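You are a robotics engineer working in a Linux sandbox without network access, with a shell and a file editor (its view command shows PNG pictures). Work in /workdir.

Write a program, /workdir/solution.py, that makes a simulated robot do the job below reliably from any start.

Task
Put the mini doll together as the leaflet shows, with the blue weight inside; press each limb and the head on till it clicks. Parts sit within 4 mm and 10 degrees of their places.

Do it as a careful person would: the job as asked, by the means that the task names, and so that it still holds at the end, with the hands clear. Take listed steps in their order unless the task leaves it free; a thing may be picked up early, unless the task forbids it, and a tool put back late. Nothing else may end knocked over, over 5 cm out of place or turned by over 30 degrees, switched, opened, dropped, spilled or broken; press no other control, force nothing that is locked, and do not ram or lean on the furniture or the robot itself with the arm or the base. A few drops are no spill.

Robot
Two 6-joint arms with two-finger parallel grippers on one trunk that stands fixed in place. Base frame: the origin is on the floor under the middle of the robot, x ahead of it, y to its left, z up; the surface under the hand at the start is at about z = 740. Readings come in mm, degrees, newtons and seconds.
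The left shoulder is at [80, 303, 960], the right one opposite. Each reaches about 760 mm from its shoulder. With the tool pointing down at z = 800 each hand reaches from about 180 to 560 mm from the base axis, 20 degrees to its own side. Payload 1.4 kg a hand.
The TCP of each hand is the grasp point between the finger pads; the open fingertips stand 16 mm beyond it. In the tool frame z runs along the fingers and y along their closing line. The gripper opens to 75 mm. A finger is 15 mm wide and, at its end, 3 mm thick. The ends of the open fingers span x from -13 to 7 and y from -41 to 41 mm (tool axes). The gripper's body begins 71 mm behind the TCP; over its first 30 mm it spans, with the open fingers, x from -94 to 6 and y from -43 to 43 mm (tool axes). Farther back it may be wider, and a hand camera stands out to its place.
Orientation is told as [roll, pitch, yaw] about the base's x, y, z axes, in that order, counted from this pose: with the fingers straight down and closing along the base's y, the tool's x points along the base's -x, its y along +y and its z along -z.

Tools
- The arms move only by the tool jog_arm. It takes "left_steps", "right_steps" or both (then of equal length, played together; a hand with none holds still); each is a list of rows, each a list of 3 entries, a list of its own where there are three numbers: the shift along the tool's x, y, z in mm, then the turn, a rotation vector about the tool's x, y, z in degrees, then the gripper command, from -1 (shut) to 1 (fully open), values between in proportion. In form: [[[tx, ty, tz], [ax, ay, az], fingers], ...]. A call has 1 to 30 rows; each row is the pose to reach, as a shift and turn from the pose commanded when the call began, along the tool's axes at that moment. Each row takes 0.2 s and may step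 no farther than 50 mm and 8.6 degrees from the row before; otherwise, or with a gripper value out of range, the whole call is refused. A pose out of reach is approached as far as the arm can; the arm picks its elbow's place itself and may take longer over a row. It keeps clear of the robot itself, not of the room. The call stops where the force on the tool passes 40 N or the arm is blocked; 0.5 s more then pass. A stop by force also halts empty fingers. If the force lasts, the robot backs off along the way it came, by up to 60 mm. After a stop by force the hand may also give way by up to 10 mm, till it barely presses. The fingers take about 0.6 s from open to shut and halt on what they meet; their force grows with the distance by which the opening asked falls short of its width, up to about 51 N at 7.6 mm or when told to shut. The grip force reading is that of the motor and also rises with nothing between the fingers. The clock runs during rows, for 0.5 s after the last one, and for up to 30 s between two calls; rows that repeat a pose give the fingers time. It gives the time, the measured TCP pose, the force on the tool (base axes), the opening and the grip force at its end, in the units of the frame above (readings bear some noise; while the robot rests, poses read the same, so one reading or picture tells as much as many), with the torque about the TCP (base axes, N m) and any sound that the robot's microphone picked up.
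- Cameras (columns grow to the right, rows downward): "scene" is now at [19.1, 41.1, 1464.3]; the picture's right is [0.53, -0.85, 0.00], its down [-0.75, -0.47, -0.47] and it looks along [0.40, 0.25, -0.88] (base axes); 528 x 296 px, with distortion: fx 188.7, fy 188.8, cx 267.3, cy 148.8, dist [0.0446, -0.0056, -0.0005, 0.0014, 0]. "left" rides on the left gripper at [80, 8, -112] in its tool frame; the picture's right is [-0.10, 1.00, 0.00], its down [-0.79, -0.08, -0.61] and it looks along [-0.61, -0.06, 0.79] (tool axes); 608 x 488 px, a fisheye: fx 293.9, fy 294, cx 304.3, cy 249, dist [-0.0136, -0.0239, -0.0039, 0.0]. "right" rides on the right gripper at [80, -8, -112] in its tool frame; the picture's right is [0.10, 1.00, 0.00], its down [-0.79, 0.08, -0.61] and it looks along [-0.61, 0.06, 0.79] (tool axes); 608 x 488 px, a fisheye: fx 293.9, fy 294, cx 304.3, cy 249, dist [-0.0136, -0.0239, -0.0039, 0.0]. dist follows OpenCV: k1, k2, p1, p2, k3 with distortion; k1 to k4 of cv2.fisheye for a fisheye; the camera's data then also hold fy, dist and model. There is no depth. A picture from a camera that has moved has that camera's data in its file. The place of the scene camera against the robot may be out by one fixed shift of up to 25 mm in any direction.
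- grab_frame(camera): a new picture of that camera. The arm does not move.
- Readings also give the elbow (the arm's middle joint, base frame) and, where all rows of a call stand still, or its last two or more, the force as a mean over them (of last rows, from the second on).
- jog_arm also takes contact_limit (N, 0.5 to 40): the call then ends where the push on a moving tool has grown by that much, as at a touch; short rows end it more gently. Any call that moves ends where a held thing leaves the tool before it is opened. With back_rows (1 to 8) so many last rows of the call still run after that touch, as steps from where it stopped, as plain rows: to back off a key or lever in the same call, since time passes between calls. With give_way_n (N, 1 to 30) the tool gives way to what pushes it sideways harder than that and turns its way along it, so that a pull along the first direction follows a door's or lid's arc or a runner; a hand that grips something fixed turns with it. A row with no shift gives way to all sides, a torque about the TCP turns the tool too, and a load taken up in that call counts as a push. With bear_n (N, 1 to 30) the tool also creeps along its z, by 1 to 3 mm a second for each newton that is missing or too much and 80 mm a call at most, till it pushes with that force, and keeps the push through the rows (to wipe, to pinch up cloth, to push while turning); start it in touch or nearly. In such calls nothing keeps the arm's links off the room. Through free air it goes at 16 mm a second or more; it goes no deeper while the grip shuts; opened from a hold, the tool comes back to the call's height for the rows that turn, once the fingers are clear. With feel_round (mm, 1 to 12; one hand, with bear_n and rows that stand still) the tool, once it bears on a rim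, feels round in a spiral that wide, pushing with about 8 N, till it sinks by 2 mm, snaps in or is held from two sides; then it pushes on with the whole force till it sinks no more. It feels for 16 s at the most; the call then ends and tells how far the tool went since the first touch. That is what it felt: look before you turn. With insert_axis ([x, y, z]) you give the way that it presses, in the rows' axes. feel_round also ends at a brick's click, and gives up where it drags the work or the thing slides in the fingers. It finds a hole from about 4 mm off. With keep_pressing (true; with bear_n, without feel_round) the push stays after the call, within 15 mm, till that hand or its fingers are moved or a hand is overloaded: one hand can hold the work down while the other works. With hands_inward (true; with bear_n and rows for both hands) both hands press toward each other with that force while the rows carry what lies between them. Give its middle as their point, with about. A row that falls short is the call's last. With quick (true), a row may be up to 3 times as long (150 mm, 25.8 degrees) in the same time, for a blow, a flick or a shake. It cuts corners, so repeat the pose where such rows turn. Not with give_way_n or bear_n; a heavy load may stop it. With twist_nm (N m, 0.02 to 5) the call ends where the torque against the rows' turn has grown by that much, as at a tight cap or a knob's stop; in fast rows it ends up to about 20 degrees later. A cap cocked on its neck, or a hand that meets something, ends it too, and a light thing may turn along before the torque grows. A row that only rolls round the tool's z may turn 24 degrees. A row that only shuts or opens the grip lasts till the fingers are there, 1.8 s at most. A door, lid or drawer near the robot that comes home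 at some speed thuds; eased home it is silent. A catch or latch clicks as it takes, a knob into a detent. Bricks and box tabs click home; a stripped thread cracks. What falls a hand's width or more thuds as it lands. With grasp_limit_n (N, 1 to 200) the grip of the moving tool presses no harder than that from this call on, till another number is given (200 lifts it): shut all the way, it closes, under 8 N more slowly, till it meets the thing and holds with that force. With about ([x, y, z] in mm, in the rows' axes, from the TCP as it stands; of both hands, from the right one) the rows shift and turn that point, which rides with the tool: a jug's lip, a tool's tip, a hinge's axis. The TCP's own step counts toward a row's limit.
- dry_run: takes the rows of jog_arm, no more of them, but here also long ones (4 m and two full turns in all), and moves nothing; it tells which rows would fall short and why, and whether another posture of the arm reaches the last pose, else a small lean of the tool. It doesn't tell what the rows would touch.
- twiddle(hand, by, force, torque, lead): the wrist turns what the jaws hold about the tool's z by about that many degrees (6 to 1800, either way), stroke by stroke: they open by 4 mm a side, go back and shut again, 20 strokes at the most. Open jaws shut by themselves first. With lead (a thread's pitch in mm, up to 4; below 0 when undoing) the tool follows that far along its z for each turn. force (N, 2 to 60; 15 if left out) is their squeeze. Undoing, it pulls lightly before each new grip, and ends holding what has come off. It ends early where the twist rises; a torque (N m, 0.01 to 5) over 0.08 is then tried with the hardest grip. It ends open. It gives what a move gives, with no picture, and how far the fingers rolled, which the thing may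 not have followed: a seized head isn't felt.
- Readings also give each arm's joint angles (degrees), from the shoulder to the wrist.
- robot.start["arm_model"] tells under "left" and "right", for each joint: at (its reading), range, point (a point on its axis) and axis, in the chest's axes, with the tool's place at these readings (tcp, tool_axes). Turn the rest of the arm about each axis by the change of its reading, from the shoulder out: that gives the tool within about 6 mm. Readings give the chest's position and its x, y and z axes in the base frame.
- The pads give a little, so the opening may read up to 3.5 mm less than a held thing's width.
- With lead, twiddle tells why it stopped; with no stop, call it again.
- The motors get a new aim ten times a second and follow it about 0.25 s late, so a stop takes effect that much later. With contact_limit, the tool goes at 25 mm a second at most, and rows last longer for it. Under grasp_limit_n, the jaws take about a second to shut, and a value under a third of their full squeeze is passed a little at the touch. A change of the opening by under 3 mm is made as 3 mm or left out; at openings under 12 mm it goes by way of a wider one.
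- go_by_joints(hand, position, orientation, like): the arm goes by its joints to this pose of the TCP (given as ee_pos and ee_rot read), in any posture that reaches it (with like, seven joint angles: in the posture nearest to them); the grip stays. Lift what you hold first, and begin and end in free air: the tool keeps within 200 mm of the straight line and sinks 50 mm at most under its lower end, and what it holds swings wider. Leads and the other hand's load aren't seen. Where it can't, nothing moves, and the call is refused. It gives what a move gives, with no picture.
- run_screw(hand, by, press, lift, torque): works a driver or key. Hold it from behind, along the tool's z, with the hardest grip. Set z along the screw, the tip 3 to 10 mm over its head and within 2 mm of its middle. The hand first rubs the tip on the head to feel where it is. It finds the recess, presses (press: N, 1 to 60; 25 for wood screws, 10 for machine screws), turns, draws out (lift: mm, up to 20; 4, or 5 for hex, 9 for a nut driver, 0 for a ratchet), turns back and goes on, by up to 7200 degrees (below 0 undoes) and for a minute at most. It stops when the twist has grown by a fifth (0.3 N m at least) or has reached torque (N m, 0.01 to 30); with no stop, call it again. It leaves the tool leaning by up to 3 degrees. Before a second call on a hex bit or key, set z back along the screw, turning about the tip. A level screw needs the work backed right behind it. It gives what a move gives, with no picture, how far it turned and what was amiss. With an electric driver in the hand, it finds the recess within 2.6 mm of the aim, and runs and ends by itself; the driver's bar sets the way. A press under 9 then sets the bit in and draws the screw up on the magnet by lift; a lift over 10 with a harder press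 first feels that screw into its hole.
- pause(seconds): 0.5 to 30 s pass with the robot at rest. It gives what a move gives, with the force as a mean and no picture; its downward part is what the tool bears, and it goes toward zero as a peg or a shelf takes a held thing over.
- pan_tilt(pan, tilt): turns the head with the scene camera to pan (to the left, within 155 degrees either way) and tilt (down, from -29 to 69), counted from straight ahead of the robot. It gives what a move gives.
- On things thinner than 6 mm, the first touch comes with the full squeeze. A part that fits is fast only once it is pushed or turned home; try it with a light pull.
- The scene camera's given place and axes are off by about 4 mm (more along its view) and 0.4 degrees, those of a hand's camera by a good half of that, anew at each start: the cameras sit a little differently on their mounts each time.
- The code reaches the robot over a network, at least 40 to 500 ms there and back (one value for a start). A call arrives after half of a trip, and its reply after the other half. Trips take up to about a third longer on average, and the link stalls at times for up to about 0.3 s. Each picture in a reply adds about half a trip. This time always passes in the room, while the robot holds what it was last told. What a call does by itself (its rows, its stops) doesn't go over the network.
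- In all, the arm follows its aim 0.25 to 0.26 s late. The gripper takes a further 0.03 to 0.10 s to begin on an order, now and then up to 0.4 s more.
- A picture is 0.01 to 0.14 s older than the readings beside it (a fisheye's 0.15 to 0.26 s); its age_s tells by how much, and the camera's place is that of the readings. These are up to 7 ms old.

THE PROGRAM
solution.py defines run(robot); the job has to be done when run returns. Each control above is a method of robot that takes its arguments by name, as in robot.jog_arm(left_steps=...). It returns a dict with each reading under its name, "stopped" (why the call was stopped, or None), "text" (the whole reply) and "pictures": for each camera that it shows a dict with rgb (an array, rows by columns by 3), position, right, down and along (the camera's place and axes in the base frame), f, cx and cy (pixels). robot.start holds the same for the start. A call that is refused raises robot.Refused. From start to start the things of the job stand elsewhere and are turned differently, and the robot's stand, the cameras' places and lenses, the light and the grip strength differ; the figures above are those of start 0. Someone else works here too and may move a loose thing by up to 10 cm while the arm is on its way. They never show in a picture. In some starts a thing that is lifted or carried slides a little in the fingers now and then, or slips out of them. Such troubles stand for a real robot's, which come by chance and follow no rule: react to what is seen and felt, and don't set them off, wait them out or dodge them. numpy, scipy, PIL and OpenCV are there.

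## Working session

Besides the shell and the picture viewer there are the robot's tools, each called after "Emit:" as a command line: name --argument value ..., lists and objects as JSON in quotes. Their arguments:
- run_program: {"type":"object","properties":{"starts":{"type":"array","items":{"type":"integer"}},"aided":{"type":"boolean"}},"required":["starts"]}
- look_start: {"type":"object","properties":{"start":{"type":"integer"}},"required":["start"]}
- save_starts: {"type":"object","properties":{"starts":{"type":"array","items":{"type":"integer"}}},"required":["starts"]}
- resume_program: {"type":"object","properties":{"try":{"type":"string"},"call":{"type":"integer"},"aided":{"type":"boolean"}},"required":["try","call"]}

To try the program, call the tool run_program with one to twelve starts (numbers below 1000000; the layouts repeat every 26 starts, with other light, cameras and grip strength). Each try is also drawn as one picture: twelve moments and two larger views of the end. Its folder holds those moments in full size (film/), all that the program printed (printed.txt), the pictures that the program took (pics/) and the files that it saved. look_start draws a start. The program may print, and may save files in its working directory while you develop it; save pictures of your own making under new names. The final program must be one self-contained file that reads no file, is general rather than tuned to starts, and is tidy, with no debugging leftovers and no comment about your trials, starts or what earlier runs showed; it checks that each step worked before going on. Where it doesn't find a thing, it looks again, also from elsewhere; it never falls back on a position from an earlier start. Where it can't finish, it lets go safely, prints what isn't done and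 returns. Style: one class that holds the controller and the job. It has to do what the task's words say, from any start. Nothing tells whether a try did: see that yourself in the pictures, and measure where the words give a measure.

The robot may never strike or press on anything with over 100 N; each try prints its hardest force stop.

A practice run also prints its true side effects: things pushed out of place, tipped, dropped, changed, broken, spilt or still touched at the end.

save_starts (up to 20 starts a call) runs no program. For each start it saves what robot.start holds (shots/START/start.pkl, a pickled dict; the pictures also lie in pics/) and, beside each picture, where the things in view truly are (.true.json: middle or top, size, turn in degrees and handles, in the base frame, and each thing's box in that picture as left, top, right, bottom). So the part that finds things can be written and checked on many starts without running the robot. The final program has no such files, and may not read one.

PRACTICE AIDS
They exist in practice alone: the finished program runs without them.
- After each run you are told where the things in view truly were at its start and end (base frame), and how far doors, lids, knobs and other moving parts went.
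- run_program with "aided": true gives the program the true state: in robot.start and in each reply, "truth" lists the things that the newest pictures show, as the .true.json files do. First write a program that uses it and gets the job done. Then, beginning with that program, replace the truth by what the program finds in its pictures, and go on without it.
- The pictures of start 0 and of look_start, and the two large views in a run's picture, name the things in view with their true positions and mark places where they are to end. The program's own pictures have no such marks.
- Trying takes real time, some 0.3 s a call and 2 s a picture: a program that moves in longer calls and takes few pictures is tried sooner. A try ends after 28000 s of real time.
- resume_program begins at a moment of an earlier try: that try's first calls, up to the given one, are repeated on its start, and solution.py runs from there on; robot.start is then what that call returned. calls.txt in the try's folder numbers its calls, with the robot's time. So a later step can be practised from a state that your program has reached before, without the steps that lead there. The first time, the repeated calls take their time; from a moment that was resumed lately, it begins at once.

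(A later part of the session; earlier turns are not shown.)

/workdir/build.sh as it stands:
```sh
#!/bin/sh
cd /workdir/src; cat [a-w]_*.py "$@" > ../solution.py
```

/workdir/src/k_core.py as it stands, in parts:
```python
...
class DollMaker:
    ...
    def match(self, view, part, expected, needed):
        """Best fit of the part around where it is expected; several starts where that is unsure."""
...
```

Emit:
resume_program --try "047_start7" --call 755 --aided true

```text
start 7: the program ran to its end; ended at 1509 s after 153 calls; force stops 0; side effects: none; picture: runs/048_start7/film.png
truly, at the start (base frame, mm): mini doll torso middle [534.0, 263.0, 788.0], turned 5.0 degrees; body weight middle [709.0, 36.0, 781.0], turned -56.0 degrees; mini doll leg middle [474.0, 166.0, 758.0], turned -1.0 degrees; mini doll leg middle [496.0, -18.0, 758.0], turned -1.0 degrees; mini doll arm middle [630.0, 239.0, 750.0], turned 154.0 degrees; mini doll arm middle [700.0, -58.0, 750.0], turned -148.0 degrees; mini doll head middle [681.0, -245.0, 774.0], turned -63.0 degrees; pink baby t-shirt middle [633.0, -550.0, 742.0], its own corners (two of the hem, then the upper outer ends) [[466.0, -703.0, 742.0], [438.0, -435.0, 745.0], [699.0, -333.0, 743.0], [743.0, -749.0, 743.0]], the middle of its top edge [793.0, -533.0, 742.0], 100% lying open
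truly, at the end (base frame, mm): mini doll torso middle [587.0, 89.0, 788.0], turned -138.0 degrees; mini doll leg middle [568.0, 156.0, 760.0], turned 32.0 degrees; mini doll leg middle [521.0, 115.0, 760.0], turned -120.0 degrees; mini doll arm middle [602.0, 140.0, 810.0], turned 146.0 degrees; mini doll arm middle [534.0, 79.0, 810.0], turned 118.0 degrees; mini doll head middle [585.0, 91.0, 862.0], turned -138.0 degrees; magnetic soother middle [558.0, 121.0, 846.0], turned -138.0 degrees
1/170/1 lefta:0.98/95/0 right:0.97/115/0 sooth:0.62/70/1
#849 look right True torso:0.81/183/2 head:0.95/202/0 leg:0.89/226/0 leg:0.93/173/1 lefta:0.96/80/0 right:0.93/153/0 sooth:0.95/82/0
#849 put [ 0.17  8.75  1.26 -0.33  0.65 -0.35]
#849 JOB soother
#849 PICK left soother at [458.37 202.59 741.26  -0.     0.76 -53.64] tilt -16
#854 look left True torso:0.84/203/2 leg:0.98/215/0 leg:0.98/211/1 lefta:0.92/211/0 right:0.94/205/0 sooth:0.99/81/1
#856 look left True torso:0.85/219/1 leg:0.98/265/0 leg:0.96/255/0 lefta:0.84/159/0 right:0.92/248/0 sooth:0.99/100/0
#858 look left True leg:0.97/297/0 leg:0.95/284/1 right:0.92/185/0 sooth:0.99/115/0
#861 look left True leg:0.97/317/0 leg:0.90/305/2 sooth:0.90/125/0
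#864 look left True leg:0.97/318/0 leg:0.93/300/1 sooth:0.84/55/0
#865 picked 11.4 [ 0.05  0.17  1.12 -0.07 -0.93 -0.05]
#869 look left True torso:0.90/224/0 head:0.96/251/0 lefta:0.88/184/0 right:0.84/186/0 sooth:0.78/55/0
#870 look left True torso:0.91/221/0 head:0.97/250/0 lefta:0.87/183/0 right:0.84/186/0 sooth:0.76/55/0
#883 look right True torso:0.92/158/0 head:0.98/203/0 leg:0.95/161/0 lefta:0.86/88/0 right:0.88/63/0 sooth:1.07/18/0
#884 look left True torso:0.84/216/0 head:0.96/178/0 leg:0.91/211/0 leg:0.71/284/0 lefta:0.87/171/0 right:0.74/183/0 sooth:0.85/53/0
#884 read [-7.45  8.05 24.35] seen [-6.56  9.62 23.76  0.3  -0.55  0.52] F [ 0.2 -0.1  1.4]
#887 look right False torso:0.92/157/0 head:0.98/204/0 leg:0.95/161/0 lefta:0.85/86/0 !sooth:0.03/15/0
#888 look left True torso:0.78/238/5 head:0.90/173/0 leg:0.88/257/0 leg:0.67/394/1 lefta:0.89/206/0 right:0.78/189/0 sooth:0.87/51/0
#888 read [-1.09  0.48  2.87] seen [-2.8  -0.84  3.86  0.69  0.71 -0.1 ] F [-2.7  1.1  1.4]
#891 look right False torso:0.93/156/0 head:0.98/204/0 leg:0.95/161/0 lefta:0.83/82/0
#892 look left True torso:0.80/232/0 head:0.91/162/0 leg:0.88/283/0 leg:0.68/374/0 lefta:0.89/196/0 right:0.75/194/0 sooth:0.86/51/0
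#892 read [0.83 0.73 2.82] seen [0.72 0.66 2.92 0.61 0.54 0.02] F [-1.7  0.9  1.3]
#893 jog_arm ['heard: snap']
#895 look left True torso:0.81/230/0 head:0.82/135/0 leg:0.89/261/0 leg:0.70/373/1 lefta:0.87/209/0 right:0.79/195/0 sooth:0.99/122/0
#902 look left True torso:0.94/117/5 head:0.92/258/1 lefta:0.93/187/0 right:0.92/183/0 sooth:1.00/114/0
#902 done soother [ 0.13  0.02  0.16 -0.28 -0.42  0.02]
#906 look left True torso:0.77/201/1 head:0.63/104/0 leg:0.95/240/0 leg:0.78/293/1 lefta:0.89/204/0 right:0.96/143/0 sooth:0.94/83/0
The doll is put together.
```

```bash
cd /workdir; p(){ awk -v a=$2 -v b=$3 '/^#/{n=substr($1,2)+0} n>=a&&n<=b' runs/$1/printed.txt | sed 's/  */ /g' | cut -c1-150; echo; }; p 048_start7 755 849 | grep -v "look left True torso"; ./build.sh x_dev.py
```

```text
#755 PICK left torso at [519.09 -91.36 741.34 0.38 -0.24 172.66] tilt 44
#773 picked 57.2 [-1.68 -2.02 0.93 -0.95 0.96 0.87]
#773 PUT [587.42 83.67 740. 0. 0. 130.35]
#796 settle left 14 [ 2.36 -1.07 2.97 -0.11 -0.41 -0.3 ]
#803 put [ 1.73 2.46 -0.03 0.11 -0.02 -0.02]
#803 JOB soother
#803 PICK right soother at [603.76 -74.53 739.89 0.1 -0.03 -0.64] tilt 48
#807 look right True torso:0.88/187/2 head:0.97/47/0 !leg:0.99/16/0 leg:0.88/153/0 lefta:0.92/124/0 right:0.99/29/0 sooth:0.81/89/0
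#811 look right True torso:0.83/149/0 !head:0.99/19/0 !leg:0.63/15/0 leg:0.78/153/0 lefta:0.87/108/0 right:0.99/29/0 sooth:0.87/74/0
#814 look right True torso:0.83/107/0 leg:0.73/162/1 lefta:0.89/58/0 right:0.99/33/0 sooth:0.89/67/0
#816 look right True torso:0.77/88/0 leg:0.82/145/0 lefta:0.90/38/0 right:0.99/33/0 sooth:0.93/71/0
#822 look right True torso:0.75/86/2 leg:0.83/159/0 lefta:0.89/80/0 sooth:0.94/29/0
#824 picked 11.4 [0.06 1.24 0.85 1.56 0.01 0.4 ]
#828 look right True torso:0.88/164/7 head:0.89/261/0 leg:0.96/253/0 leg:0.96/266/2 lefta:0.92/132/0 right:0.92/175/0 sooth:0.73/30/0
#829 look right True torso:0.90/165/0 head:0.88/257/0 leg:0.96/253/0 leg:0.96/264/0 lefta:0.93/131/0 right:0.92/175/0 sooth:0.84/30/0
Setback: the soother has slid in the fingers
#829 RECOVER [('assemble', 2394), ('assemble', 2164), ('check_grasp', 2048)]
#833 PICK right soother at [547.97 127.23 976.08 -49.72 -76.56 -25.62] tilt -82
#833 picked 11.4 [-0. -0. -0. 0. 0. 0.]
#833 PUT [451.25 197.5 740. -0. 0. -53.29]
#836 look right True torso:0.86/189/1 head:0.85/166/0 leg:0.93/217/0 leg:0.94/133/0 lefta:0.87/114/0 right:0.92/160/0 sooth:0.75/32/0
#839 look right True torso:0.79/175/4 head:0.85/164/1 leg:0.93/214/3 leg:0.93/142/2 lefta:0.90/95/0 right:0.91/153/0 sooth:0.72/32/0
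#847 look right True torso:0.87/165/0 head:0.81/118/0 leg:0.99/143/0 leg:0.91/170/1 lefta:0.98/95/0 right:0.97/115/0 sooth:0.62/70/1
#849 look right True torso:0.81/183/2 head:0.95/202/0 leg:0.89/226/0 leg:0.93/173/1 lefta:0.96/80/0 right:0.93/153/0 sooth:0.95/82/0
#849 put [ 0.17 8.75 1.26 -0.33 0.65 -0.35]
#849 JOB soother
#849 PICK left soother at [458.37 202.59 741.26 -0. 0.76 -53.64] tilt -16
```

Emit:
run_program --starts '[111,113,114,118,123,127]'

```text
start 111: the program ran to its end; ended at 1541 s after 996 calls; force stops 0; side effects: none; picture: runs/049_start111/film.png
truly, at the start (base frame, mm): mini doll torso middle [534.0, 263.0, 788.0], turned 5.0 degrees; body weight middle [709.0, 36.0, 781.0], turned -56.0 degrees; mini doll leg middle [474.0, 166.0, 758.0], turned -1.0 degrees; mini doll leg middle [496.0, -18.0, 758.0], turned -1.0 degrees; mini doll arm middle [630.0, 239.0, 750.0], turned 154.0 degrees; mini doll arm middle [700.0, -58.0, 750.0], turned -148.0 degrees; mini doll head middle [681.0, -245.0, 774.0], turned -63.0 degrees; magnetic soother middle [608.0, -69.0, 748.0], turned 106.0 degrees; pink baby t-shirt middle [633.0, -550.0, 742.0], its own corners (two of the hem, then the upper outer ends) [[466.0, -703.0, 742.0], [438.0, -435.0, 745.0], [699.0, -333.0, 743.0], [743.0, -749.0, 743.0]], the middle of its top edge [793.0, -533.0, 742.0], 100% lying open
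truly, at the end (base frame, mm): mini doll torso middle [556.0, 123.0, 788.0], turned -96.0 degrees; mini doll leg middle [497.0, 161.0, 760.0], turned 180.0 degrees; mini doll leg middle [490.0, 99.0, 760.0], turned 109.0 degrees; mini doll arm middle [533.0, 171.0, 809.0], turned -172.0 degrees; mini doll arm middle [523.0, 80.0, 810.0], turned 160.0 degrees; mini doll head middle [554.0, 123.0, 862.0], turned -97.0 degrees; magnetic soother middle [512.0, 128.0, 846.0], turned -96.0 degrees
True torso:0.97/62/0 head:0.97/290/0 right:0.92/240/0
#937 done head [ 0.19  0.16 -0.39 -0.01 -0.25 -0.82]
#937 JOB soother
#937 PICK right soother at [604.52 -72.53 739.87   0.01   0.02   2.06] tilt 48
#943 look right True sooth:0.82/87/1
#946 look right True sooth:0.87/73/0
#949 look right True sooth:0.92/72/0
#953 look right True sooth:0.66/72/0
#958 look right True sooth:0.70/53/0
#961 picked 11.2 [-1.46  1.32 -1.97  0.95  1.17 -0.66]
#965 look right True torso:0.92/170/2 head:0.96/261/0 leg:0.96/246/0 leg:0.97/261/1 lefta:0.95/135/2 right:0.93/171/0 sooth:0.88/53/0
#966 look right True torso:0.93/167/0 head:0.96/261/0 leg:0.98/246/0 leg:0.97/260/0 lefta:0.94/129/0 right:0.93/171/0 sooth:0.89/51/0
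#971 look left True torso:0.89/173/0 head:0.98/211/0 leg:0.98/214/0 leg:1.01/54/0 lefta:0.90/204/0 right:0.89/223/0 sooth:0.90/37/1
#972 look right True torso:0.96/172/0 head:0.96/286/0 leg:0.95/261/0 leg:0.94/304/0 lefta:0.87/173/0 right:0.91/209/0 sooth:0.79/55/0
#972 read [-6.92 -7.65 26.12] seen [-10.84  -6.11  25.29   2.     3.74   0.02] F [-0.3 -1.2  1.3]
#976 look left False torso:0.85/116/0 head:0.98/214/0 leg:0.98/214/0 !leg:0.54/26/0 lefta:0.98/152/0 right:0.89/223/0 !sooth:0.13/30/0
#977 look right True torso:0.93/227/11 head:0.93/296/0 leg:0.94/226/0 leg:0.93/366/1 lefta:0.85/186/0 right:0.93/173/0 sooth:0.76/55/0
#977 read [1.4  2.33 4.39] seen [ 2.76  1.45  7.15  0.2  -0.85  0.09] F [-1.7 -2.   2. ]
#982 look left True torso:0.88/114/0 head:0.98/210/0 leg:0.98/214/0 leg:0.95/35/0 lefta:0.98/132/0 right:0.90/223/0 sooth:0.82/29/0
#983 look right True torso:0.96/222/0 head:0.93/299/0 leg:0.92/218/0 leg:0.95/352/0 lefta:0.85/189/0 right:0.94/177/0 sooth:0.75/55/0
#983 read [-1.02 -0.48  3.9 ] seen [-1.24 -0.37  3.84  0.43 -0.03 -0.44] F [-1.3 -0.7  0.9]
#985 look left True torso:0.93/116/0 head:0.98/211/0 leg:0.98/211/0 leg:0.89/36/0 lefta:0.97/122/0 right:0.89/221/0 sooth:0.91/29/0
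#986 look right True torso:0.97/210/0 head:0.89/283/0 leg:0.94/219/0 leg:0.95/359/0 lefta:0.84/192/0 right:0.96/164/0 sooth:0.83/55/0
#986 read [-1.42  0.22  0.68] seen [-0.16 -0.57  0.61  0.78  0.56 -0.15] F [-1.3 -1.2  2. ]
#988 look right True torso:0.97/210/0 head:0.93/275/0 leg:0.95/170/0 leg:0.94/356/0 lefta:0.83/188/0 right:0.97/107/0 sooth:0.88/73/0
#991 look right True torso:0.93/173/1 head:0.95/233/0 leg:0.98/219/0 leg:0.97/239/0 lefta:0.91/111/0 right:0.92/121/0 sooth:0.94/65/0
#991 done soother [ 0.45  0.08  0.88 -0.02 -0.6  -0.04]
The doll is put together.

start 113: the program ran to its end; ended at 1208 s after 739 calls; force stops 0; side effects: none; picture: runs/049_start113/film.png
truly, at the start (base frame, mm): mini doll torso middle [519.0, -178.0, 788.0], turned -174.0 degrees; body weight middle [483.0, -23.0, 781.0], turned 114.0 degrees; mini doll leg middle [531.0, 257.0, 758.0], turned 31.0 degrees; mini doll leg middle [616.0, -183.0, 758.0], turned 41.0 degrees; mini doll arm middle [539.0, 170.0, 750.0], turned -145.0 degrees; mini doll arm middle [626.0, -83.0, 750.0], turned -168.0 degrees; mini doll head middle [600.0, -282.0, 774.0], turned -57.0 degrees; magnetic soother middle [631.0, 80.0, 748.0], turned -54.0 degrees
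truly, at the end (base frame, mm): mini doll torso middle [453.0, 78.0, 788.0], turned -83.0 degrees; mini doll leg middle [387.0, 101.0, 760.0], turned 79.0 degrees; mini doll leg middle [395.0, 39.0, 760.0], turned -83.0 degrees; mini doll arm middle [420.0, 120.0, 809.0], turned -159.0 degrees; mini doll arm middle [431.0, 29.0, 810.0], turned 173.0 degrees; mini doll head middle [451.0, 77.0, 862.0], turned -82.0 degrees; magnetic soother middle [409.0, 72.0, 846.0], turned -82.0 degrees
 torso:0.72/151/1 head:0.98/208/0 leg:0.93/199/0 lefta:0.87/112/0 right:0.96/58/0 sooth:0.96/59/0
#675 done head [ 0.4  -0.6  -0.43 -0.74 -0.73  0.93]
#675 JOB soother
#675 PICK left soother at [571.1  183.65 740.6    1.89   1.72 -13.21] tilt -16
#681 look left True torso:0.73/263/1 leg:0.85/79/2 right:0.83/119/0 sooth:0.99/80/0
#684 look left True torso:0.75/250/1 leg:0.76/39/0 sooth:0.99/100/1
#686 look left True sooth:0.99/114/0
#689 look left True sooth:0.90/124/3
#693 look left True sooth:0.98/72/3
#694 picked 11.2 [ 1.52 -3.11 -0.53 -1.31 -1.96 -1.09]
#698 look left True torso:0.95/193/1 head:0.97/253/1 lefta:0.89/174/0 right:0.93/184/0 sooth:0.81/72/0
#699 look left True torso:0.96/199/0 head:0.97/253/0 lefta:0.91/172/0 right:0.93/183/0 sooth:0.82/72/0
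#702 look right False torso:0.92/165/0 head:0.98/206/0 leg:0.96/185/0 lefta:0.84/50/0 right:0.93/90/0
#703 look left True torso:0.87/228/0 head:0.94/182/0 leg:0.88/209/1 leg:0.86/286/1 lefta:0.82/180/0 right:0.87/176/0 sooth:0.92/66/0
#703 read [-1.92  9.17 25.77] seen [-2.65  8.96 24.9  -1.   -0.4  -0.23] F [ 0.7 -0.4  1. ]
#707 look right False torso:0.89/163/0 head:0.97/207/0 leg:0.95/186/0 lefta:0.83/47/0 !sooth:0.20/17/0
#708 look left True torso:0.80/220/3 head:0.94/170/0 leg:0.88/257/0 leg:0.82/326/0 lefta:0.77/199/0 right:0.89/191/0 sooth:0.90/62/0
#708 read [0.14 1.58 3.52] seen [ 1.61  1.83  4.99 -0.73 -0.5   0.26] F [-1.6  1.2  1. ]
#719 look right False torso:0.91/159/0 head:0.97/211/0 leg:0.91/187/0 lefta:0.82/46/0
#720 look left True torso:0.82/220/0 head:0.94/169/0 leg:0.89/261/0 leg:0.81/311/0 lefta:0.71/197/0 right:0.89/186/0 sooth:0.93/59/0
#720 read [-0.44  1.33  3.68] seen [-0.31  1.52  4.23 -0.12 -0.35  0.79] F [-1.7  2.   1.3]
#722 look right False torso:0.90/163/0 head:0.96/203/0 leg:0.89/185/0 lefta:0.84/45/0
#723 look left True torso:0.83/228/0 head:0.94/170/0 leg:0.89/253/0 leg:0.83/331/0 lefta:0.75/204/0 right:0.90/192/0 sooth:0.89/63/0
#723 read [ 1.03 -0.09 -0.86] seen [ 1.03 -0.2  -0.4   0.4  -0.44  0.35] F [-2.1  1.3  2.4]
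#725 look left False torso:0.82/240/0 head:0.97/173/0 leg:0.86/250/1 leg:0.80/329/1 lefta:0.78/204/0 right:0.90/189/0 !sooth:0.42/118/0
#731 look left True torso:0.94/110/1 head:0.94/269/0 lefta:0.92/189/0 right:0.92/184/0 sooth:0.97/112/1
#731 done soother [ 0.76 -0.55  0.74 -0.85 -0.9   0.  ]
#737 look right True torso:0.94/207/1 head:0.94/120/0 leg:0.93/293/0 leg:0.96/218/0 lefta:0.95/146/0 right:0.93/221/0 sooth:0.94/88/1
The doll is put together.

start 114: the program ran to its end; ended at 989 s after 631 calls; force stops 0; side effects: none; picture: runs/049_start114/film.png
truly, at the start (base frame, mm): mini doll torso middle [464.0, 153.0, 788.0], turned -141.0 degrees; body weight middle [543.0, 154.0, 781.0], turned -44.0 degrees; mini doll leg middle [435.0, 289.0, 758.0], turned 23.0 degrees; mini doll leg middle [455.0, -4.0, 758.0], turned 14.0 degrees; mini doll arm middle [667.0, 327.0, 750.0], turned -144.0 degrees; mini doll arm middle [552.0, 3.0, 750.0], turned 165.0 degrees; mini doll head middle [646.0, 204.0, 774.0], turned 57.0 degrees; magnetic soother middle [607.0, -91.0, 748.0], turned 166.0 degrees; pink baby t-shirt middle [584.0, -450.0, 742.0], its own corners (two of the hem, then the upper outer ends) [[417.0, -603.0, 742.0], [388.0, -335.0, 745.0], [649.0, -232.0, 743.0], [693.0, -648.0, 743.0]], the middle of its top edge [743.0, -433.0, 742.0], 100% lying open
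truly, at the end (base frame, mm): mini doll torso middle [493.0, 88.0, 788.0], turned -105.0 degrees; mini doll leg middle [440.0, 135.0, 760.0], turned -142.0 degrees; mini doll leg middle [424.0, 74.0, 760.0], turned 112.0 degrees; mini doll arm middle [477.0, 140.0, 809.0], turned 179.0 degrees; mini doll arm middle [453.0, 51.0, 810.0], turned 151.0 degrees; mini doll head middle [490.0, 89.0, 862.0], turned -105.0 degrees; magnetic soother middle [449.0, 100.0, 846.0], turned 75.0 degrees; pink baby t-shirt middle [584.0, -450.0, 742.0], its own corners (two of the hem, then the upper outer ends) [[417.0, -603.0, 742.0], [388.0, -335.0, 745.0], [649.0, -232.0, 743.0], [693.0, -648.0, 743.0]], the middle of its top edge [743.0, -433.0, 742.0], 100% lying open
eg:0.97/190/0 leg:0.98/227/0 lefta:0.78/66/0 right:0.92/143/0
#569 read [0.14 0.45 0.83] seen [ 0.19  0.11  0.82 -0.14 -0.33  0.09] F [-0.8  0.4  0.7]
#570 jog_arm ['heard: snap']
#570 pulse head (8, 0) True SNAP
#572 look left True torso:0.84/180/0 head:0.98/306/0 leg:0.96/194/1 leg:0.98/228/0 lefta:0.81/59/0 right:0.93/151/0 sooth:0.96/25/0
#575 look left True torso:0.73/100/0 head:0.97/192/0 leg:0.98/144/0 leg:0.99/168/0 lefta:0.87/89/0 right:0.97/130/0 sooth:0.89/48/0
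#575 done head [ 0.1  -0.14 -0.36 -0.45 -0.77 -0.29]
#575 JOB soother
#575 PICK right soother at [554.66 -99.43 740.14   0.27   0.33 -99.01] tilt -24
#580 look right True sooth:0.99/81/1
#582 look right True sooth:0.99/104/2
#584 look right True sooth:0.99/120/0
#587 look right True sooth:1.01/128/0
#592 look right True sooth:0.93/33/0
#593 picked 11.1 [ 2.4   0.5  -1.97  0.24 -1.73 -0.  ]
#596 look right True torso:0.86/221/0 head:0.82/212/0 lefta:0.92/182/0 right:0.92/179/2 sooth:1.08/30/0
#597 look right True torso:0.85/233/0 head:0.81/204/0 lefta:0.92/186/0 right:0.93/179/0 sooth:1.09/31/0
#608 look left True torso:0.91/133/0 head:0.96/203/0 leg:0.86/157/0 lefta:0.93/82/0 sooth:0.99/23/0
#609 look right True torso:0.83/220/0 head:0.94/145/0 leg:0.88/301/0 leg:0.87/212/0 lefta:0.91/177/0 right:0.85/190/0 sooth:1.11/32/0
#609 read [ 9.11  2.78 26.37] seen [ 9.57  2.5  26.01  0.54  0.05  0.03] F [-0.6  0.2  0.9]
#615 look left False torso:0.92/128/0 head:0.97/201/0 leg:0.86/158/0 lefta:0.85/30/0 !sooth:0.08/24/0
#616 look right True torso:0.73/244/7 head:0.89/119/0 leg:0.87/337/1 leg:0.80/261/1 lefta:0.88/195/0 right:0.84/198/0 sooth:1.02/29/0
#616 read [ 0.31 -0.67  4.37] seen [-1.19 -0.13  6.62  0.16 -0.09  0.33] F [-0.3 -0.2 -1.2]
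#618 look left False torso:0.92/127/0 head:0.97/200/0 leg:0.87/156/0 !sooth:0.22/24/0
#619 look right True torso:0.76/245/0 head:0.94/134/0 leg:0.86/342/0 leg:0.81/253/0 lefta:0.90/202/0 right:0.83/205/0 sooth:1.04/31/0
#619 read [ 0.48  0.01 -1.09] seen [ 0.6   0.44 -0.42  0.3  -0.36 -0.1 ] F [-0.8  2.7 -1.4]
#621 look right True torso:0.80/245/0 head:0.89/109/0 leg:0.90/315/0 leg:0.82/239/0 lefta:0.88/203/0 right:0.82/207/0 sooth:0.98/124/0
#624 look right True torso:0.94/208/2 head:0.86/256/0 lefta:0.90/184/0 right:0.93/199/0 sooth:0.95/109/0
#624 done soother [-0.42 -0.22  0.95 -0.03  0.41  0.02]
#630 look left True torso:0.82/214/1 head:0.96/212/0 leg:0.94/230/0 leg:0.93/291/1 lefta:0.85/207/0 right:0.97/133/0 sooth:0.96/115/1
The doll is put together.

start 118: the program ran to its end; ended at 1799 s after 987 calls; force stops 0; side effects: md soother on the floor; picture: runs/049_start118/film.png
truly, at the start (base frame, mm): mini doll torso middle [545.0, -193.0, 788.0], turned 166.0 degrees; body weight middle [744.0, 110.0, 781.0], turned -93.0 degrees; mini doll leg middle [498.0, 246.0, 758.0], turned 13.0 degrees; mini doll leg middle [524.0, 6.0, 758.0], turned -5.0 degrees; mini doll arm middle [625.0, 155.0, 750.0], turned 153.0 degrees; mini doll arm middle [703.0, -38.0, 750.0], turned 174.0 degrees; mini doll head middle [503.0, 100.0, 774.0], turned 76.0 degrees; magnetic soother middle [672.0, -137.0, 748.0], turned -150.0 degrees
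truly, at the end (base frame, mm): mini doll torso middle [526.0, -155.0, 788.0], turned -90.0 degrees; mini doll leg middle [463.0, -123.0, 760.0], turned -117.0 degrees; mini doll leg middle [463.0, -186.0, 760.0], turned 117.0 degrees; mini doll arm middle [498.0, -109.0, 810.0], turned -166.0 degrees; mini doll arm middle [498.0, -201.0, 810.0], turned 166.0 degrees; mini doll head middle [523.0, -155.0, 862.0], turned -91.0 degrees; magnetic soother middle [175.0, -391.0, 8.0], turned 63.0 degrees; pink baby t-shirt middle [633.0, -500.0, 742.0], its own corners (two of the hem, then the upper outer ends) [[466.0, -653.0, 742.0], [438.0, -385.0, 745.0], [699.0, -283.0, 743.0], [743.0, -699.0, 743.0]], the middle of its top edge [793.0, -483.0, 742.0], 100% lying open
00/146/0 lefta:0.98/123/0 right:0.85/33/0
#833 look right True torso:0.87/175/0 head:0.98/202/0 leg:0.98/167/0 leg:0.96/179/0 lefta:0.94/170/0 right:0.95/166/0
#837 look right True torso:0.91/142/1 head:0.89/92/1 leg:0.97/109/0 leg:0.95/124/0 lefta:0.95/108/0
#841 look right True torso:0.57/44/0 head:0.94/208/0 leg:0.96/188/0 leg:0.97/184/0 lefta:0.92/173/0 right:0.90/214/1
#843 look right True torso:0.89/76/1 head:0.97/47/0 leg:0.96/145/0 leg:0.96/128/0 lefta:0.88/31/0 right:0.96/105/0
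#846 look right True torso:0.92/109/0 leg:0.92/88/0 leg:0.93/126/0 lefta:0.89/62/0
#851 look right True leg:0.96/87/0
#854 look right True torso:0.93/191/0 head:0.97/173/0 right:0.90/60/0
#857 look right True torso:0.78/153/1 head:0.97/108/0 leg:0.93/149/0 leg:0.94/167/0 lefta:0.93/72/0 right:0.89/84/0
#862 look left True torso:0.73/157/1 head:0.97/162/0 lefta:0.97/27/0
#867 look right True 
#871 look left True 
#876 look right True 
#879 look right True 
#883 look left True 
#887 look left True 
#892 look right True 
#897 look left True 
Setback: not found: soother
#897 RECOVER []
#903 look right True torso:0.85/181/0 head:0.96/120/0 leg:0.97/195/0 leg:0.97/198/0 lefta:0.91/141/0 right:0.90/199/0
#906 look right True torso:0.93/107/1 leg:0.99/177/0 leg:1.02/159/0 lefta:0.95/169/0 right:0.96/154/0
#908 look right True torso:0.90/180/2 head:0.98/215/0 leg:0.97/188/0 leg:0.97/186/0 lefta:0.94/182/0 right:0.94/186/0
#911 look right True torso:0.85/94/2 head:0.99/107/0 leg:0.99/137/0 leg:0.98/129/0 lefta:0.97/130/0 !right:0.81/21/0
#914 look right True torso:0.81/114/0 head:0.98/58/0 leg:0.95/148/0 leg:1.01/76/0 lefta:0.97/94/0 right:0.95/128/0
#916 look right True torso:0.90/76/0 head:0.96/49/0 leg:0.94/146/0 leg:0.97/128/0 lefta:0.90/32/0 right:0.96/106/0
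#919 look right True leg:0.95/124/0 lefta:0.88/58/0
#923 look right True 
#927 look right True torso:0.89/112/0 head:0.97/94/0 leg:0.97/120/0 leg:0.97/111/0 lefta:0.97/80/0 right:0.91/53/0
#932 look left True 
#938 look right True torso:0.58/62/0 head:0.96/114/0 leg:0.93/123/0 leg:0.97/114/0 lefta:0.93/106/0 right:0.93/85/0
#941 look right True 
#944 look left True torso:0.66/130/0 head:0.56/120/0 leg:0.90/70/1 leg:0.85/66/0 lefta:0.71/41/0 right:0.81/80/0
#949 look right True 
#952 look right True 
#957 look left True 
#960 look left True head:0.96/86/2
#966 look right True 
#969 look right True 
#972 look right True 
#974 look right True 
#979 look left True 
Setback: not found: soother
#979 RECOVER []
Not fitted: soother

start 123: the program ran to its end; ended at 1764 s after 976 calls; force stops 0; side effects: md soother on the floor; picture: runs/049_start123/film.png
truly, at the start (base frame, mm): mini doll torso middle [532.0, 62.0, 788.0], turned 12.0 degrees; body weight middle [469.0, 186.0, 781.0], turned -81.0 degrees; mini doll leg middle [511.0, 240.0, 758.0], turned 17.0 degrees; mini doll leg middle [458.0, -52.0, 758.0], turned -16.0 degrees; mini doll arm middle [542.0, 175.0, 750.0], turned 173.0 degrees; mini doll arm middle [611.0, -53.0, 750.0], turned 175.0 degrees; mini doll head middle [533.0, -199.0, 774.0], turned -136.0 degrees; magnetic soother middle [446.0, 35.0, 748.0], turned -116.0 degrees; pink baby t-shirt middle [583.0, -500.0, 742.0], its own corners (two of the hem, then the upper outer ends) [[416.0, -653.0, 742.0], [388.0, -385.0, 745.0], [649.0, -283.0, 743.0], [693.0, -699.0, 743.0]], the middle of its top edge [743.0, -483.0, 742.0], 100% lying open
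truly, at the end (base frame, mm): mini doll torso middle [499.0, 132.0, 788.0], turned -89.0 degrees; mini doll leg middle [437.0, 100.0, 760.0], turned -79.0 degrees; mini doll leg middle [436.0, 163.0, 760.0], turned 72.0 degrees; mini doll arm middle [470.0, 178.0, 810.0], turned -165.0 degrees; mini doll arm middle [472.0, 86.0, 810.0], turned 167.0 degrees; mini doll head middle [497.0, 132.0, 862.0], turned -89.0 degrees; pink baby t-shirt middle [583.0, -500.0, 742.0], its own corners (two of the hem, then the upper outer ends) [[416.0, -653.0, 742.0], [388.0, -385.0, 745.0], [649.0, -283.0, 743.0], [693.0, -699.0, 743.0]], the middle of its top edge [743.0, -483.0, 742.0], 100% lying open
 left True torso:0.86/161/0 head:0.96/119/2 leg:0.96/199/0 leg:0.94/173/0 lefta:0.92/121/0 right:0.94/174/0
#820 look left True torso:0.93/156/0 head:0.96/80/0 leg:0.98/167/0 leg:0.97/178/0 lefta:0.92/166/0 right:0.94/119/0
#823 look left True torso:0.73/110/0 head:0.96/144/1 leg:0.97/177/0 leg:0.90/158/0 right:0.92/143/0
#826 look left True torso:0.85/172/0 head:0.96/167/0 leg:0.95/182/0 leg:0.93/158/0 lefta:0.90/162/0 right:0.91/157/0
#829 look left True torso:0.73/144/1 leg:0.90/113/0 leg:0.90/115/1 right:0.86/98/0
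#834 look left True torso:0.84/113/0 leg:0.95/146/1 leg:0.91/157/0 lefta:0.91/80/0 right:0.92/98/0
#841 look right True torso:0.91/78/0 head:1.00/143/1
#847 look left True torso:0.71/109/1 head:0.96/114/0 leg:0.79/125/0 leg:0.88/117/0 lefta:0.92/86/0 right:0.96/38/0
#850 look left True 
#853 look left True 
#857 look right True 
#861 look right True head:0.99/118/0 right:0.86/35/0
#867 look left True leg:0.93/199/2 right:0.87/127/0
#870 look left True torso:0.64/55/0 leg:0.85/195/0 leg:0.87/203/1 lefta:0.93/126/0 right:0.83/72/0
#873 look left True torso:0.88/217/1 leg:0.94/221/0 right:0.84/287/2
#876 look left True leg:0.76/129/0
#879 look left True 
#884 look right True 
#886 look right True 
#890 look right True 
#893 look right True 
#897 look right True 
Setback: not found: soother
#897 RECOVER []
#906 look left True torso:0.89/170/0 head:0.98/100/0 leg:0.97/192/0 leg:0.97/198/0 lefta:0.92/200/0 right:0.92/146/0
#908 look left True torso:0.91/168/0 head:0.98/114/0 leg:0.97/195/0 leg:0.97/188/0 lefta:0.94/123/0 right:0.94/192/0
#910 look left True torso:0.72/114/0 head:0.92/215/2 leg:0.95/184/0 leg:0.98/188/0 lefta:0.87/219/0 right:0.92/144/0
#913 look left True torso:0.92/158/0 head:0.97/192/0 leg:0.97/135/0 leg:0.96/193/0 lefta:0.89/182/0 right:0.90/203/0
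#916 look left True torso:0.74/151/1 leg:0.90/115/0 leg:0.90/118/0 right:0.88/99/0
#922 look left True leg:0.98/175/1 leg:0.96/170/0
#925 look left True torso:0.85/135/2 head:0.97/169/0 leg:0.97/127/0 leg:0.97/132/0 lefta:0.98/105/0 right:0.84/44/0
#929 look left True torso:0.69/97/0 leg:0.79/135/1 right:0.91/62/0
#932 look left True 
#935 look left True 
#941 look right True torso:0.83/51/1 head:1.00/71/0
#945 look right True torso:0.96/55/0 head:0.96/100/0
#951 look left True leg:0.85/116/0
#956 look right True 
#959 look right True 
#961 look right True 
#964 look right True 
#968 look right True 
#971 look right True 
Setback: not found: soother
#971 RECOVER []
Not fitted: soother

start 127: the program ran to its end; ended at 685 s after 408 calls; force stops 0; side effects: none; picture: runs/049_start127/film.png
truly, at the start (base frame, mm): mini doll torso middle [470.0, 26.0, 788.0], turned -37.0 degrees; body weight middle [120.0, 460.0, 781.0], turned 69.0 degrees; mini doll leg middle [277.0, 365.0, 758.0], turned 66.0 degrees; mini doll leg middle [314.0, 286.0, 758.0], turned 75.0 degrees; mini doll arm middle [262.0, 483.0, 750.0], turned -159.0 degrees; mini doll arm middle [412.0, 332.0, 750.0], turned -126.0 degrees; mini doll head middle [551.0, 206.0, 774.0], turned 68.0 degrees; magnetic soother middle [341.0, 157.0, 748.0], turned -150.0 degrees; leaflet middle [461.0, 559.0, 873.0], turned -55.0 degrees; pink baby t-shirt middle [731.0, -117.0, 742.0], its own corners (two of the hem, then the upper outer ends) [[721.0, -344.0, 742.0], [512.0, -174.0, 745.0], [623.0, 83.0, 743.0], [948.0, -181.0, 743.0]], the middle of its top edge [832.0, 8.0, 742.0], 100% lying open
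truly, at the end (base frame, mm): mini doll torso middle [497.0, 34.0, 788.0], turned -73.0 degrees; body weight middle [497.0, 34.0, 805.0], turned 85.0 degrees; mini doll leg middle [277.0, 365.0, 758.0], turned 66.0 degrees; mini doll leg middle [446.0, -15.0, 760.0], turned 130.0 degrees; mini doll arm middle [262.0, 483.0, 750.0], turned -159.0 degrees; mini doll arm middle [412.0, 332.0, 750.0], turned -126.0 degrees; mini doll head middle [551.0, 206.0, 774.0], turned 68.0 degrees; magnetic soother middle [341.0, 157.0, 748.0], turned -150.0 degrees; leaflet middle [461.0, 559.0, 873.0], turned -55.0 degrees
 1988), ('grip', 1966), ('check', 1535)]
#357 JOB leg
#357 PICK left leg at [ 296.76  389.82  754.09   -0.55   -0.5  -121.66] tilt 44
#360 look left True leg:0.98/246/0 lefta:0.87/230/0 right:0.94/230/0
#361 jog_arm ["left hand out of reach, approached as far as the arm can: row 2 (row 2: the arm would meet the robot's body; short by 5.0 mm and 0.0 degrees)"]
Setback: the left hand was stopped
#361 RECOVER [('assemble', 2394), ('assemble', 2160), ('pick', 2378), ('pick', 1988), ('grip', 1966), ('check', 1535)]
#366 JOB leg
#366 PICK left leg at [ 296.75  389.82  754.09   -0.57   -0.48 -121.66] tilt 48
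#369 look left True leg:0.97/244/0 lefta:0.86/229/0 right:0.95/229/0
#370 jog_arm ["left hand out of reach, approached as far as the arm can: row 2 (row 2: the arm would meet the robot's body; short by 9.0 mm and 1.0 degrees)"]
Setback: the left hand was stopped
#370 RECOVER [('assemble', 2394), ('assemble', 2160), ('pick', 2378), ('pick', 1988), ('grip', 1966), ('check', 1535)]
#377 JOB leg
#377 PICK left leg at [ 296.74  389.81  754.09   -0.58   -0.47 -121.66] tilt 44
#380 look left True head:0.98/97/0 leg:0.99/234/0 lefta:0.86/226/0 right:0.95/224/0
#381 jog_arm ["left hand out of reach, approached as far as the arm can: row 2 (row 2: the arm would meet the robot's body; short by 10.0 mm and 1.0 degrees)"]
Setback: the left hand was stopped
#381 RECOVER [('assemble', 2394), ('assemble', 2160), ('pick', 2378), ('pick', 1988), ('grip', 1966), ('check', 1535)]
#386 JOB leg
#386 PICK left leg at [ 296.67  389.83  754.09   -0.59   -0.46 -121.67] tilt 48
#389 look left True leg:0.98/245/0 lefta:0.87/229/0 right:0.93/232/0
#390 jog_arm ["left hand out of reach, approached as far as the arm can: row 2 (row 2: the arm would meet the robot's body; short by 13.0 mm and 1.0 degrees)"]
Setback: the left hand was stopped
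#390 RECOVER [('assemble', 2394), ('assemble', 2160), ('pick', 2378), ('pick', 1988), ('grip', 1966), ('check', 1535)]
#395 JOB leg
#395 PICK left leg at [ 296.67  389.82  754.09   -0.6    -0.44 -121.67] tilt 44
#399 look left True head:0.99/95/0 leg:0.97/234/0 lefta:0.84/226/0 right:0.94/223/0
#400 jog_arm ["left hand out of reach, approached as far as the arm can: row 2 (row 2: the arm would meet the robot's body; short by 8.0 mm and 1.0 degrees)"]
Setback: the left hand was stopped
#400 RECOVER [('assemble', 2394), ('assemble', 2160), ('pick', 2378), ('pick', 1988), ('grip', 1966), ('check', 1535)]
Not fitted: leg, left arm, right arm, head, soother
```

```bash
cd /workdir; p(){ awk -v a=$2 -v b=$3 '/^#/{n=substr($1,2)+0} n>=a&&n<=b' runs/$1/printed.txt | sed 's/  */ /g; s/\(torso\|head\|leg\|lefta\|right\|weigh\):[0-9./]* \?//g' | cut -c1-150; echo; }; for r in 049_start118 049_start123; do n=$(grep -n "PICK .* soother" runs/$r/printed.txt | tail -1 | sed 's/.*#\([0-9]*\) .*/\1/'); p $r $n $((n+75)); done
```

```text
#681 look right True sooth:0.89/32/0
#681 done head [ 0.03 0.05 -0.31 0.26 -0.05 -0.86]
#681 JOB soother
#681 PICK right soother at [ 599.71 -216.66 740.23 -0.81 0.43 17.34] tilt -24
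#685 look right True sooth:0.99/80/0
#687 look right True sooth:0.99/99/0
#691 look right True sooth:0.99/115/0
#694 look right True sooth:0.97/123/0
#698 look right True sooth:0.99/50/0
#699 picked 11.7 [ 0.47 0.77 -2.56 0.56 -0.37 -0.48]
#704 look right True sooth:0.98/52/0
#705 look right True sooth:1.01/51/0
#709 look left False !!sooth:0.46/25/0
#710 look right True sooth:1.04/50/0
#710 read [ -5.13 -10.56 24.73] seen [-6.25 -9.95 23.87 -0.01 0.29 0.3 ] F [-0.7 0. 0.7]
#715 look left True !sooth:0.72/26/0
#716 look right True sooth:1.03/50/0
#716 read [1.4 1.17 3.92] seen [ 2.76 0.02 5.47 1.71 -1.18 0.47] F [-2.2 0. 0.3]
#720 look left True !sooth:0.69/26/0
#721 look right True sooth:1.05/48/0
#721 read [0.2 1.43 3.47] seen [ 0.54 1.38 3.8 0.42 -0.3 0.22] F [-2.2 -0.9 0.5]
#723 look left False !!sooth:0.40/22/0
#724 look right True sooth:1.05/47/0
#724 read [ 0.45 -0.47 -0.71] seen [ 0.64 0.14 0.85 -0.87 -0.22 -0.06] F [-2.2 -0.4 0.4]
#725 jog_arm ['heard: thud']
#726 look right False !sooth:0.00/125/0
#729 look right False !sooth:0.00/108/0
#734 look right False !sooth:0.00/64/0
#737 look right False !sooth:0.00/71/0
#739 look right False !sooth:0.00/112/0
#742 look right False !sooth:0.00/105/0
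#742 FORGET soother
Setback: the soother is not at its place
#742 RECOVER [('assemble', 2394), ('assemble', 2189)]
#746 look right True 
#748 look right True 
#750 look right True 
#753 look right True !
#756 look right True !

#656 JOB soother
#656 PICK left soother at [443.33 36.73 740.26 -0.02 0.09 1.34] tilt -16
#658 FORGET soother
#658 FOUND soother [452. 51. 740. 0. 0. 1.] merit 0.93
#658 look left True sooth:0.99/83/0
#661 look left True sooth:0.93/99/0
#663 look left True sooth:0.77/114/0
#665 look left True sooth:0.91/77/0
#670 look left True !sooth:0.70/22/1
#671 picked 11.2 [ 0.57 1.56 -0.85 0.64 -0.13 0.64]
#674 look left True sooth:0.85/58/3
#675 look left True sooth:0.84/62/0
#686 look right False !!sooth:0.59/20/0
#687 look left True sooth:1.11/53/0
#687 read [-5.31 -9.05 25.46] seen [-4.71 -8.7 25.84 0.59 -0.81 -0.14] F [ 0.8 -0.1 1.4]
#691 look right False !!sooth:0.38/16/0
#692 look left True sooth:0.80/51/0
#692 read [-1.57 0.62 3.13] seen [-3.08 1.09 3.53 0.12 0.16 0.34] F [-1.9 0.7 0.9]
#697 look right False !!sooth:0.24/15/0
#698 look left True sooth:0.85/51/0
#698 read [2.76 0.64 3.99] seen [ 3.08 0.85 4.21 0.26 -0.01 -0.17] F [-1.6 0.2 1. ]
#701 look right False !
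#702 look left True sooth:0.75/50/0
#702 read [0.52 0.02 3.22] seen [ 0.42 -0.13 3.12 0.1 0.02 0.05] F [-1.5 -0.7 1.2]
#704 look right False !!
#705 look left True sooth:0.75/50/0
#705 read [ 0.05 -0.4 -0.87] seen [ 0.28 0.17 0.85 -0.47 0.54 0.35] F [-2.5 0.4 1.6]
#706 jog_arm ['heard: thud, thud']
#707 look left False !sooth:0.00/132/0
#709 look left False !sooth:0.00/114/0
#713 look left False !sooth:0.00/113/0
#715 look left False !sooth:0.00/70/0
#718 look left False !sooth:0.00/111/0
#721 look left False !sooth:0.00/109/0
#721 FORGET soother
Setback: the soother is not at its place
#721 RECOVER [('assemble', 2394), ('assemble', 2189)]
#726 look left True 
#729 look left True 
#731 look left True 
```

```bash
cd /workdir; cat > dev/w6.py <<'E'
import glob,re,sys
for f in sorted(glob.glob('/workdir/runs/0[2-9]*/printed.txt')):
    if f.split('/')[3][:3]<(sys.argv[1] if len(sys.argv)>1 else '0'): continue
    on=False; buf=[]
    for l in open(f):
        l=re.sub(r' +',' ',l.strip())
        if re.match(r'#\d+ JOB soother',l): on=True; buf=[]; continue
        if not on: continue
        if ' read ' in l: buf.append(re.sub(r'(#\d+) read (\[.*?\]) seen (\[.*?\]) F (.*)',r'\1 r\2 s\3',l))
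        elif 'heard' in l: buf.append(l.split()[0]+' '+l.split('heard:')[1].strip(" ']").upper())
        elif ' done ' in l or 'Setback' in l:
            k=max([i for i,b in enumerate(buf) if ' r[' in b] or [0])
            if buf: print(f.split('/')[3],' '.join(buf[k:]),'=>',l.split(' ',1)[1][:48])
            on=False
E
python3 dev/w6.py
```

```text
035_start10 #503 r[-0.66 1.03 -4.24] s[ 2.09 -2.47 0.58 0.56 2.45 0.31] => done soother [0. 0. 0. 0. 0. 0.]
036_start0 #510 r[ -6.49 -10.86 23.38] s[ -7.12 -10.98 23.93 0.53 2.44 0.15] => lost sight of the soother or of the doll
036_start0 #621 r[-1.22 -2.74 6.43] s[-2.74 -4.4 2.51 0.84 0.11 0.3 ] => the soother won't enter
036_start0 #683 r[ 1.56 -1.54 4.21] s[ 0.95 -0.46 2.98 -2.57 -2.77 -1.11] #684 SNAP => done soother [ 0.78 -0.36 0.58 -0.38 -0.06 0.01]
036_start1 #595 r[0.04 0.26 2.66] s[ 0.1 0.4 2.53 0.71 1.8 -3.02] #596 SNAP => done soother [ 0.03 0.66 0.44 0.98 0.2 -0. ]
036_start24 #575 r[2.58 0.43 6.4 ] s[ 2.87 -2.94 2.11 1.5 3.69 10.49] => the soother won't enter
036_start24 #767 r[0.91 4.22 5.74] s[-0.27 0.28 0.55 4.62 -1.22 0.19] => done soother [-0.31 0.64 0.3 1.31 0.48 -0. ]
036_start4 #564 r[ 0.29 -0.56 4.94] s[-0.13 -0.85 6.77 -7.45 -7.71 0.24] => lost sight of the soother or of the doll
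036_start4 #670 r[-1.37 1.5 -5.94] s[ 2.6 2.33 0.93 -1.71 3.75 3.27] => the soother won't enter
036_start4 #700 r[ 0.59 -0.44 3.17] s[ 0.21 -0.37 2.82 -0.42 0.48 0.28] #701 SNAP => done soother [ 0.66 0.08 0.4 0.28 -0.97 -0. ]
036_start8 #467 r[ 5.38 -10.96 23.26] s[ 5.47 -10.81 23.54 0.48 -2.26 0.16] => lost sight of the soother or of the doll
036_start8 #509 r[ 1.45 -1.77 3.17] s[ 1.31 -1.62 3.05 0.27 0.41 -1.02] => lost sight of the soother or of the doll
036_start8 #527 r[ 2.47 -5.99 26.82] s[ 1.93 -7.47 21.3 0.1 -5.14 6.77] => lost sight of the soother or of the doll
040_start1 #529 r[ 1.75 -1.23 -3.01] s[ 0.65 1. 0.64 -2.43 -2.05 0.09] => the soother won't enter
040_start1 #606 r[ 0.45 -1.47 -2.92] s[ 0.25 1.56 1.14 -1.94 -1.2 0.56] => the soother won't enter
040_start1 #662 r[-1.62 0.11 4.57] s[ 0.06 0.63 -0.16 -2.07 -1.55 -0.06] => done soother [-0.03 0.94 -0.08 0.89 0.11 -0.05]
040_start16 #568 r[-1.52 0.33 5.29] s[ 0.25 -0.35 4.42 -0.22 -0.12 0.38] => done soother [-0.19 0.91 -0.04 1.09 0.02 -0.02]
040_start4 #484 r[12.44 -1.84 25.33] s[ 13.64 7.72 23.65 -10.28 -2.24 0.07] #485 THUD, THUD => the soother slipped out
040_start8 #570 r[1.74 0.82 3.2 ] s[ 1.04 1.37 3.84 0.09 0.11 -0.29] #571 SNAP => done soother [ 0.44 0.76 0.07 0.91 -0.44 0.01]
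045_start0 #610 r[ 0.66 0.61 -0.28] s[ 0.75 0.49 0.05 -0.02 -0.59 0.65] => done soother [ 0.25 -0.57 1.14 -0.38 0.01 0.02]
045_start24 #569 r[ 0.52 0.77 -1.31] s[ 0.64 0.12 -0.64 0.25 -1.07 0.17] => done soother [ 0.32 -0.15 0.97 -0.52 -0.89 0.01]
045_start4 #672 r[1.21 1.09 0.15] s[ 0.92 0.41 0.98 -0.02 -0.41 0.28] => done soother [-0.13 -0.17 0.64 -0.44 0.36 -0.01]
045_start5 #782 r[0.48 0.9 0.06] s[ 0.35 0.51 0.86 0.19 0.81 -0.34] => done soother [ 0.37 0.33 1.05 0.38 -0.31 0.04]
047_start8 #738 r[-0.19 0.46 -0.46] s[-0.27 0.69 -0.03 -0.02 -0.2 0.05] => done soother [-0.18 0.37 1.26 1.04 0.31 0.03]
048_start7 #892 r[0.83 0.73 2.82] s[0.72 0.66 2.92 0.61 0.54 0.02] #893 SNAP => done soother [ 0.13 0.02 0.16 -0.28 -0.42 0.02]
049_start111 #986 r[-1.42 0.22 0.68] s[-0.16 -0.57 0.61 0.78 0.56 -0.15] => done soother [ 0.45 0.08 0.88 -0.02 -0.6 -0.04]
049_start113 #723 r[ 1.03 -0.09 -0.86] s[ 1.03 -0.2 -0.4 0.4 -0.44 0.35] => done soother [ 0.76 -0.55 0.74 -0.85 -0.9 0. ]
049_start114 #619 r[ 0.48 0.01 -1.09] s[ 0.6 0.44 -0.42 0.3 -0.36 -0.1 ] => done soother [-0.42 -0.22 0.95 -0.03 0.41 0.02]
049_start118 #724 r[ 0.45 -0.47 -0.71] s[ 0.64 0.14 0.85 -0.87 -0.22 -0.06] #725 THUD => the soother is not at its place
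049_start123 #705 r[ 0.05 -0.4 -0.87] s[ 0.28 0.17 0.85 -0.47 0.54 0.35] #706 THUD, THUD => the soother is not at its place
```

```bash
cd /workdir; ls runs/049_start114 | head -20; sed -n '617,623p' runs/049_start114/calls.txt | cut -c1-400; echo; sed -n '722,726p' runs/049_start118/calls.txt | cut -c1-400; echo; tail -5 runs/048_start7/calls.txt | cut -c1-300; grep -c snap runs/049_start114/calls.txt; grep -c snap runs/049_start114/printed.txt; grep -o "heard[^]]*" -h runs/04*/printed.txt | sort | uniq -c
```

```text
calls.txt
dbg
film
film.png
pics
printed.txt
solution.py
617 962.1 s jog_arm
618 962.2 s grab_frame
619 962.7 s grab_frame
620 965.0 s jog_arm
621 965.1 s grab_frame
622 968.9 s jog_arm
623 970.0 s pause

722 1168.6 s jog_arm
723 1168.7 s grab_frame
724 1169.3 s grab_frame
725 1171.5 s jog_arm
726 1171.6 s grab_frame

904 1499.7 s jog_arm
905 1500.8 s pause
906 1501.0 s grab_frame
907 1507.8 s jog_arm
908 1508.9 s pause
0
5
     97 heard: snap'
     16 heard: thud'
      5 heard: thud, thud'
      2 heard: thud, thud, thud'
```

```bash
cd /workdir/dev; export OMP_NUM_THREADS=1 OPENBLAS_NUM_THREADS=1; cat show.py; python3 show.py 049_start118 721 724 726 720 723 729
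```

```text
import sys,glob,cv2,numpy as np
run=sorted(glob.glob('/workdir/runs/%s*'%sys.argv[1]))[0];ims=[];z=None
for a in sys.argv[2:]:
    if a.startswith('z'): z=[int(x) for x in a[1:].split(',')];continue
    f=sorted(glob.glob(run+'/**/%04d_*.jpg'%int(a),recursive=True))
    if not f: print('no',a);continue
    im=cv2.imread(f[0])
    im=im[z[1]*2-z[2]*2:z[1]*2+z[2]*2,z[0]*2-z[2]*2:z[0]*2+z[2]*2] if z else im[:,120:1096]
    im=cv2.resize(im,(600,600),interpolation=cv2.INTER_AREA);cv2.putText(im,f[0].split('/')[-1][:-4],(5,20),0,.7,(0,255,255),2);ims.append(im)
n=2 if len(ims) in(2,4) else min(3,len(ims))
while len(ims)%n: ims.append(ims[0]*0)
cv2.imwrite('/workdir/tmp/a.png',np.vstack([np.hstack(ims[i:i+n]) for i in range(0,len(ims),n)]))
```

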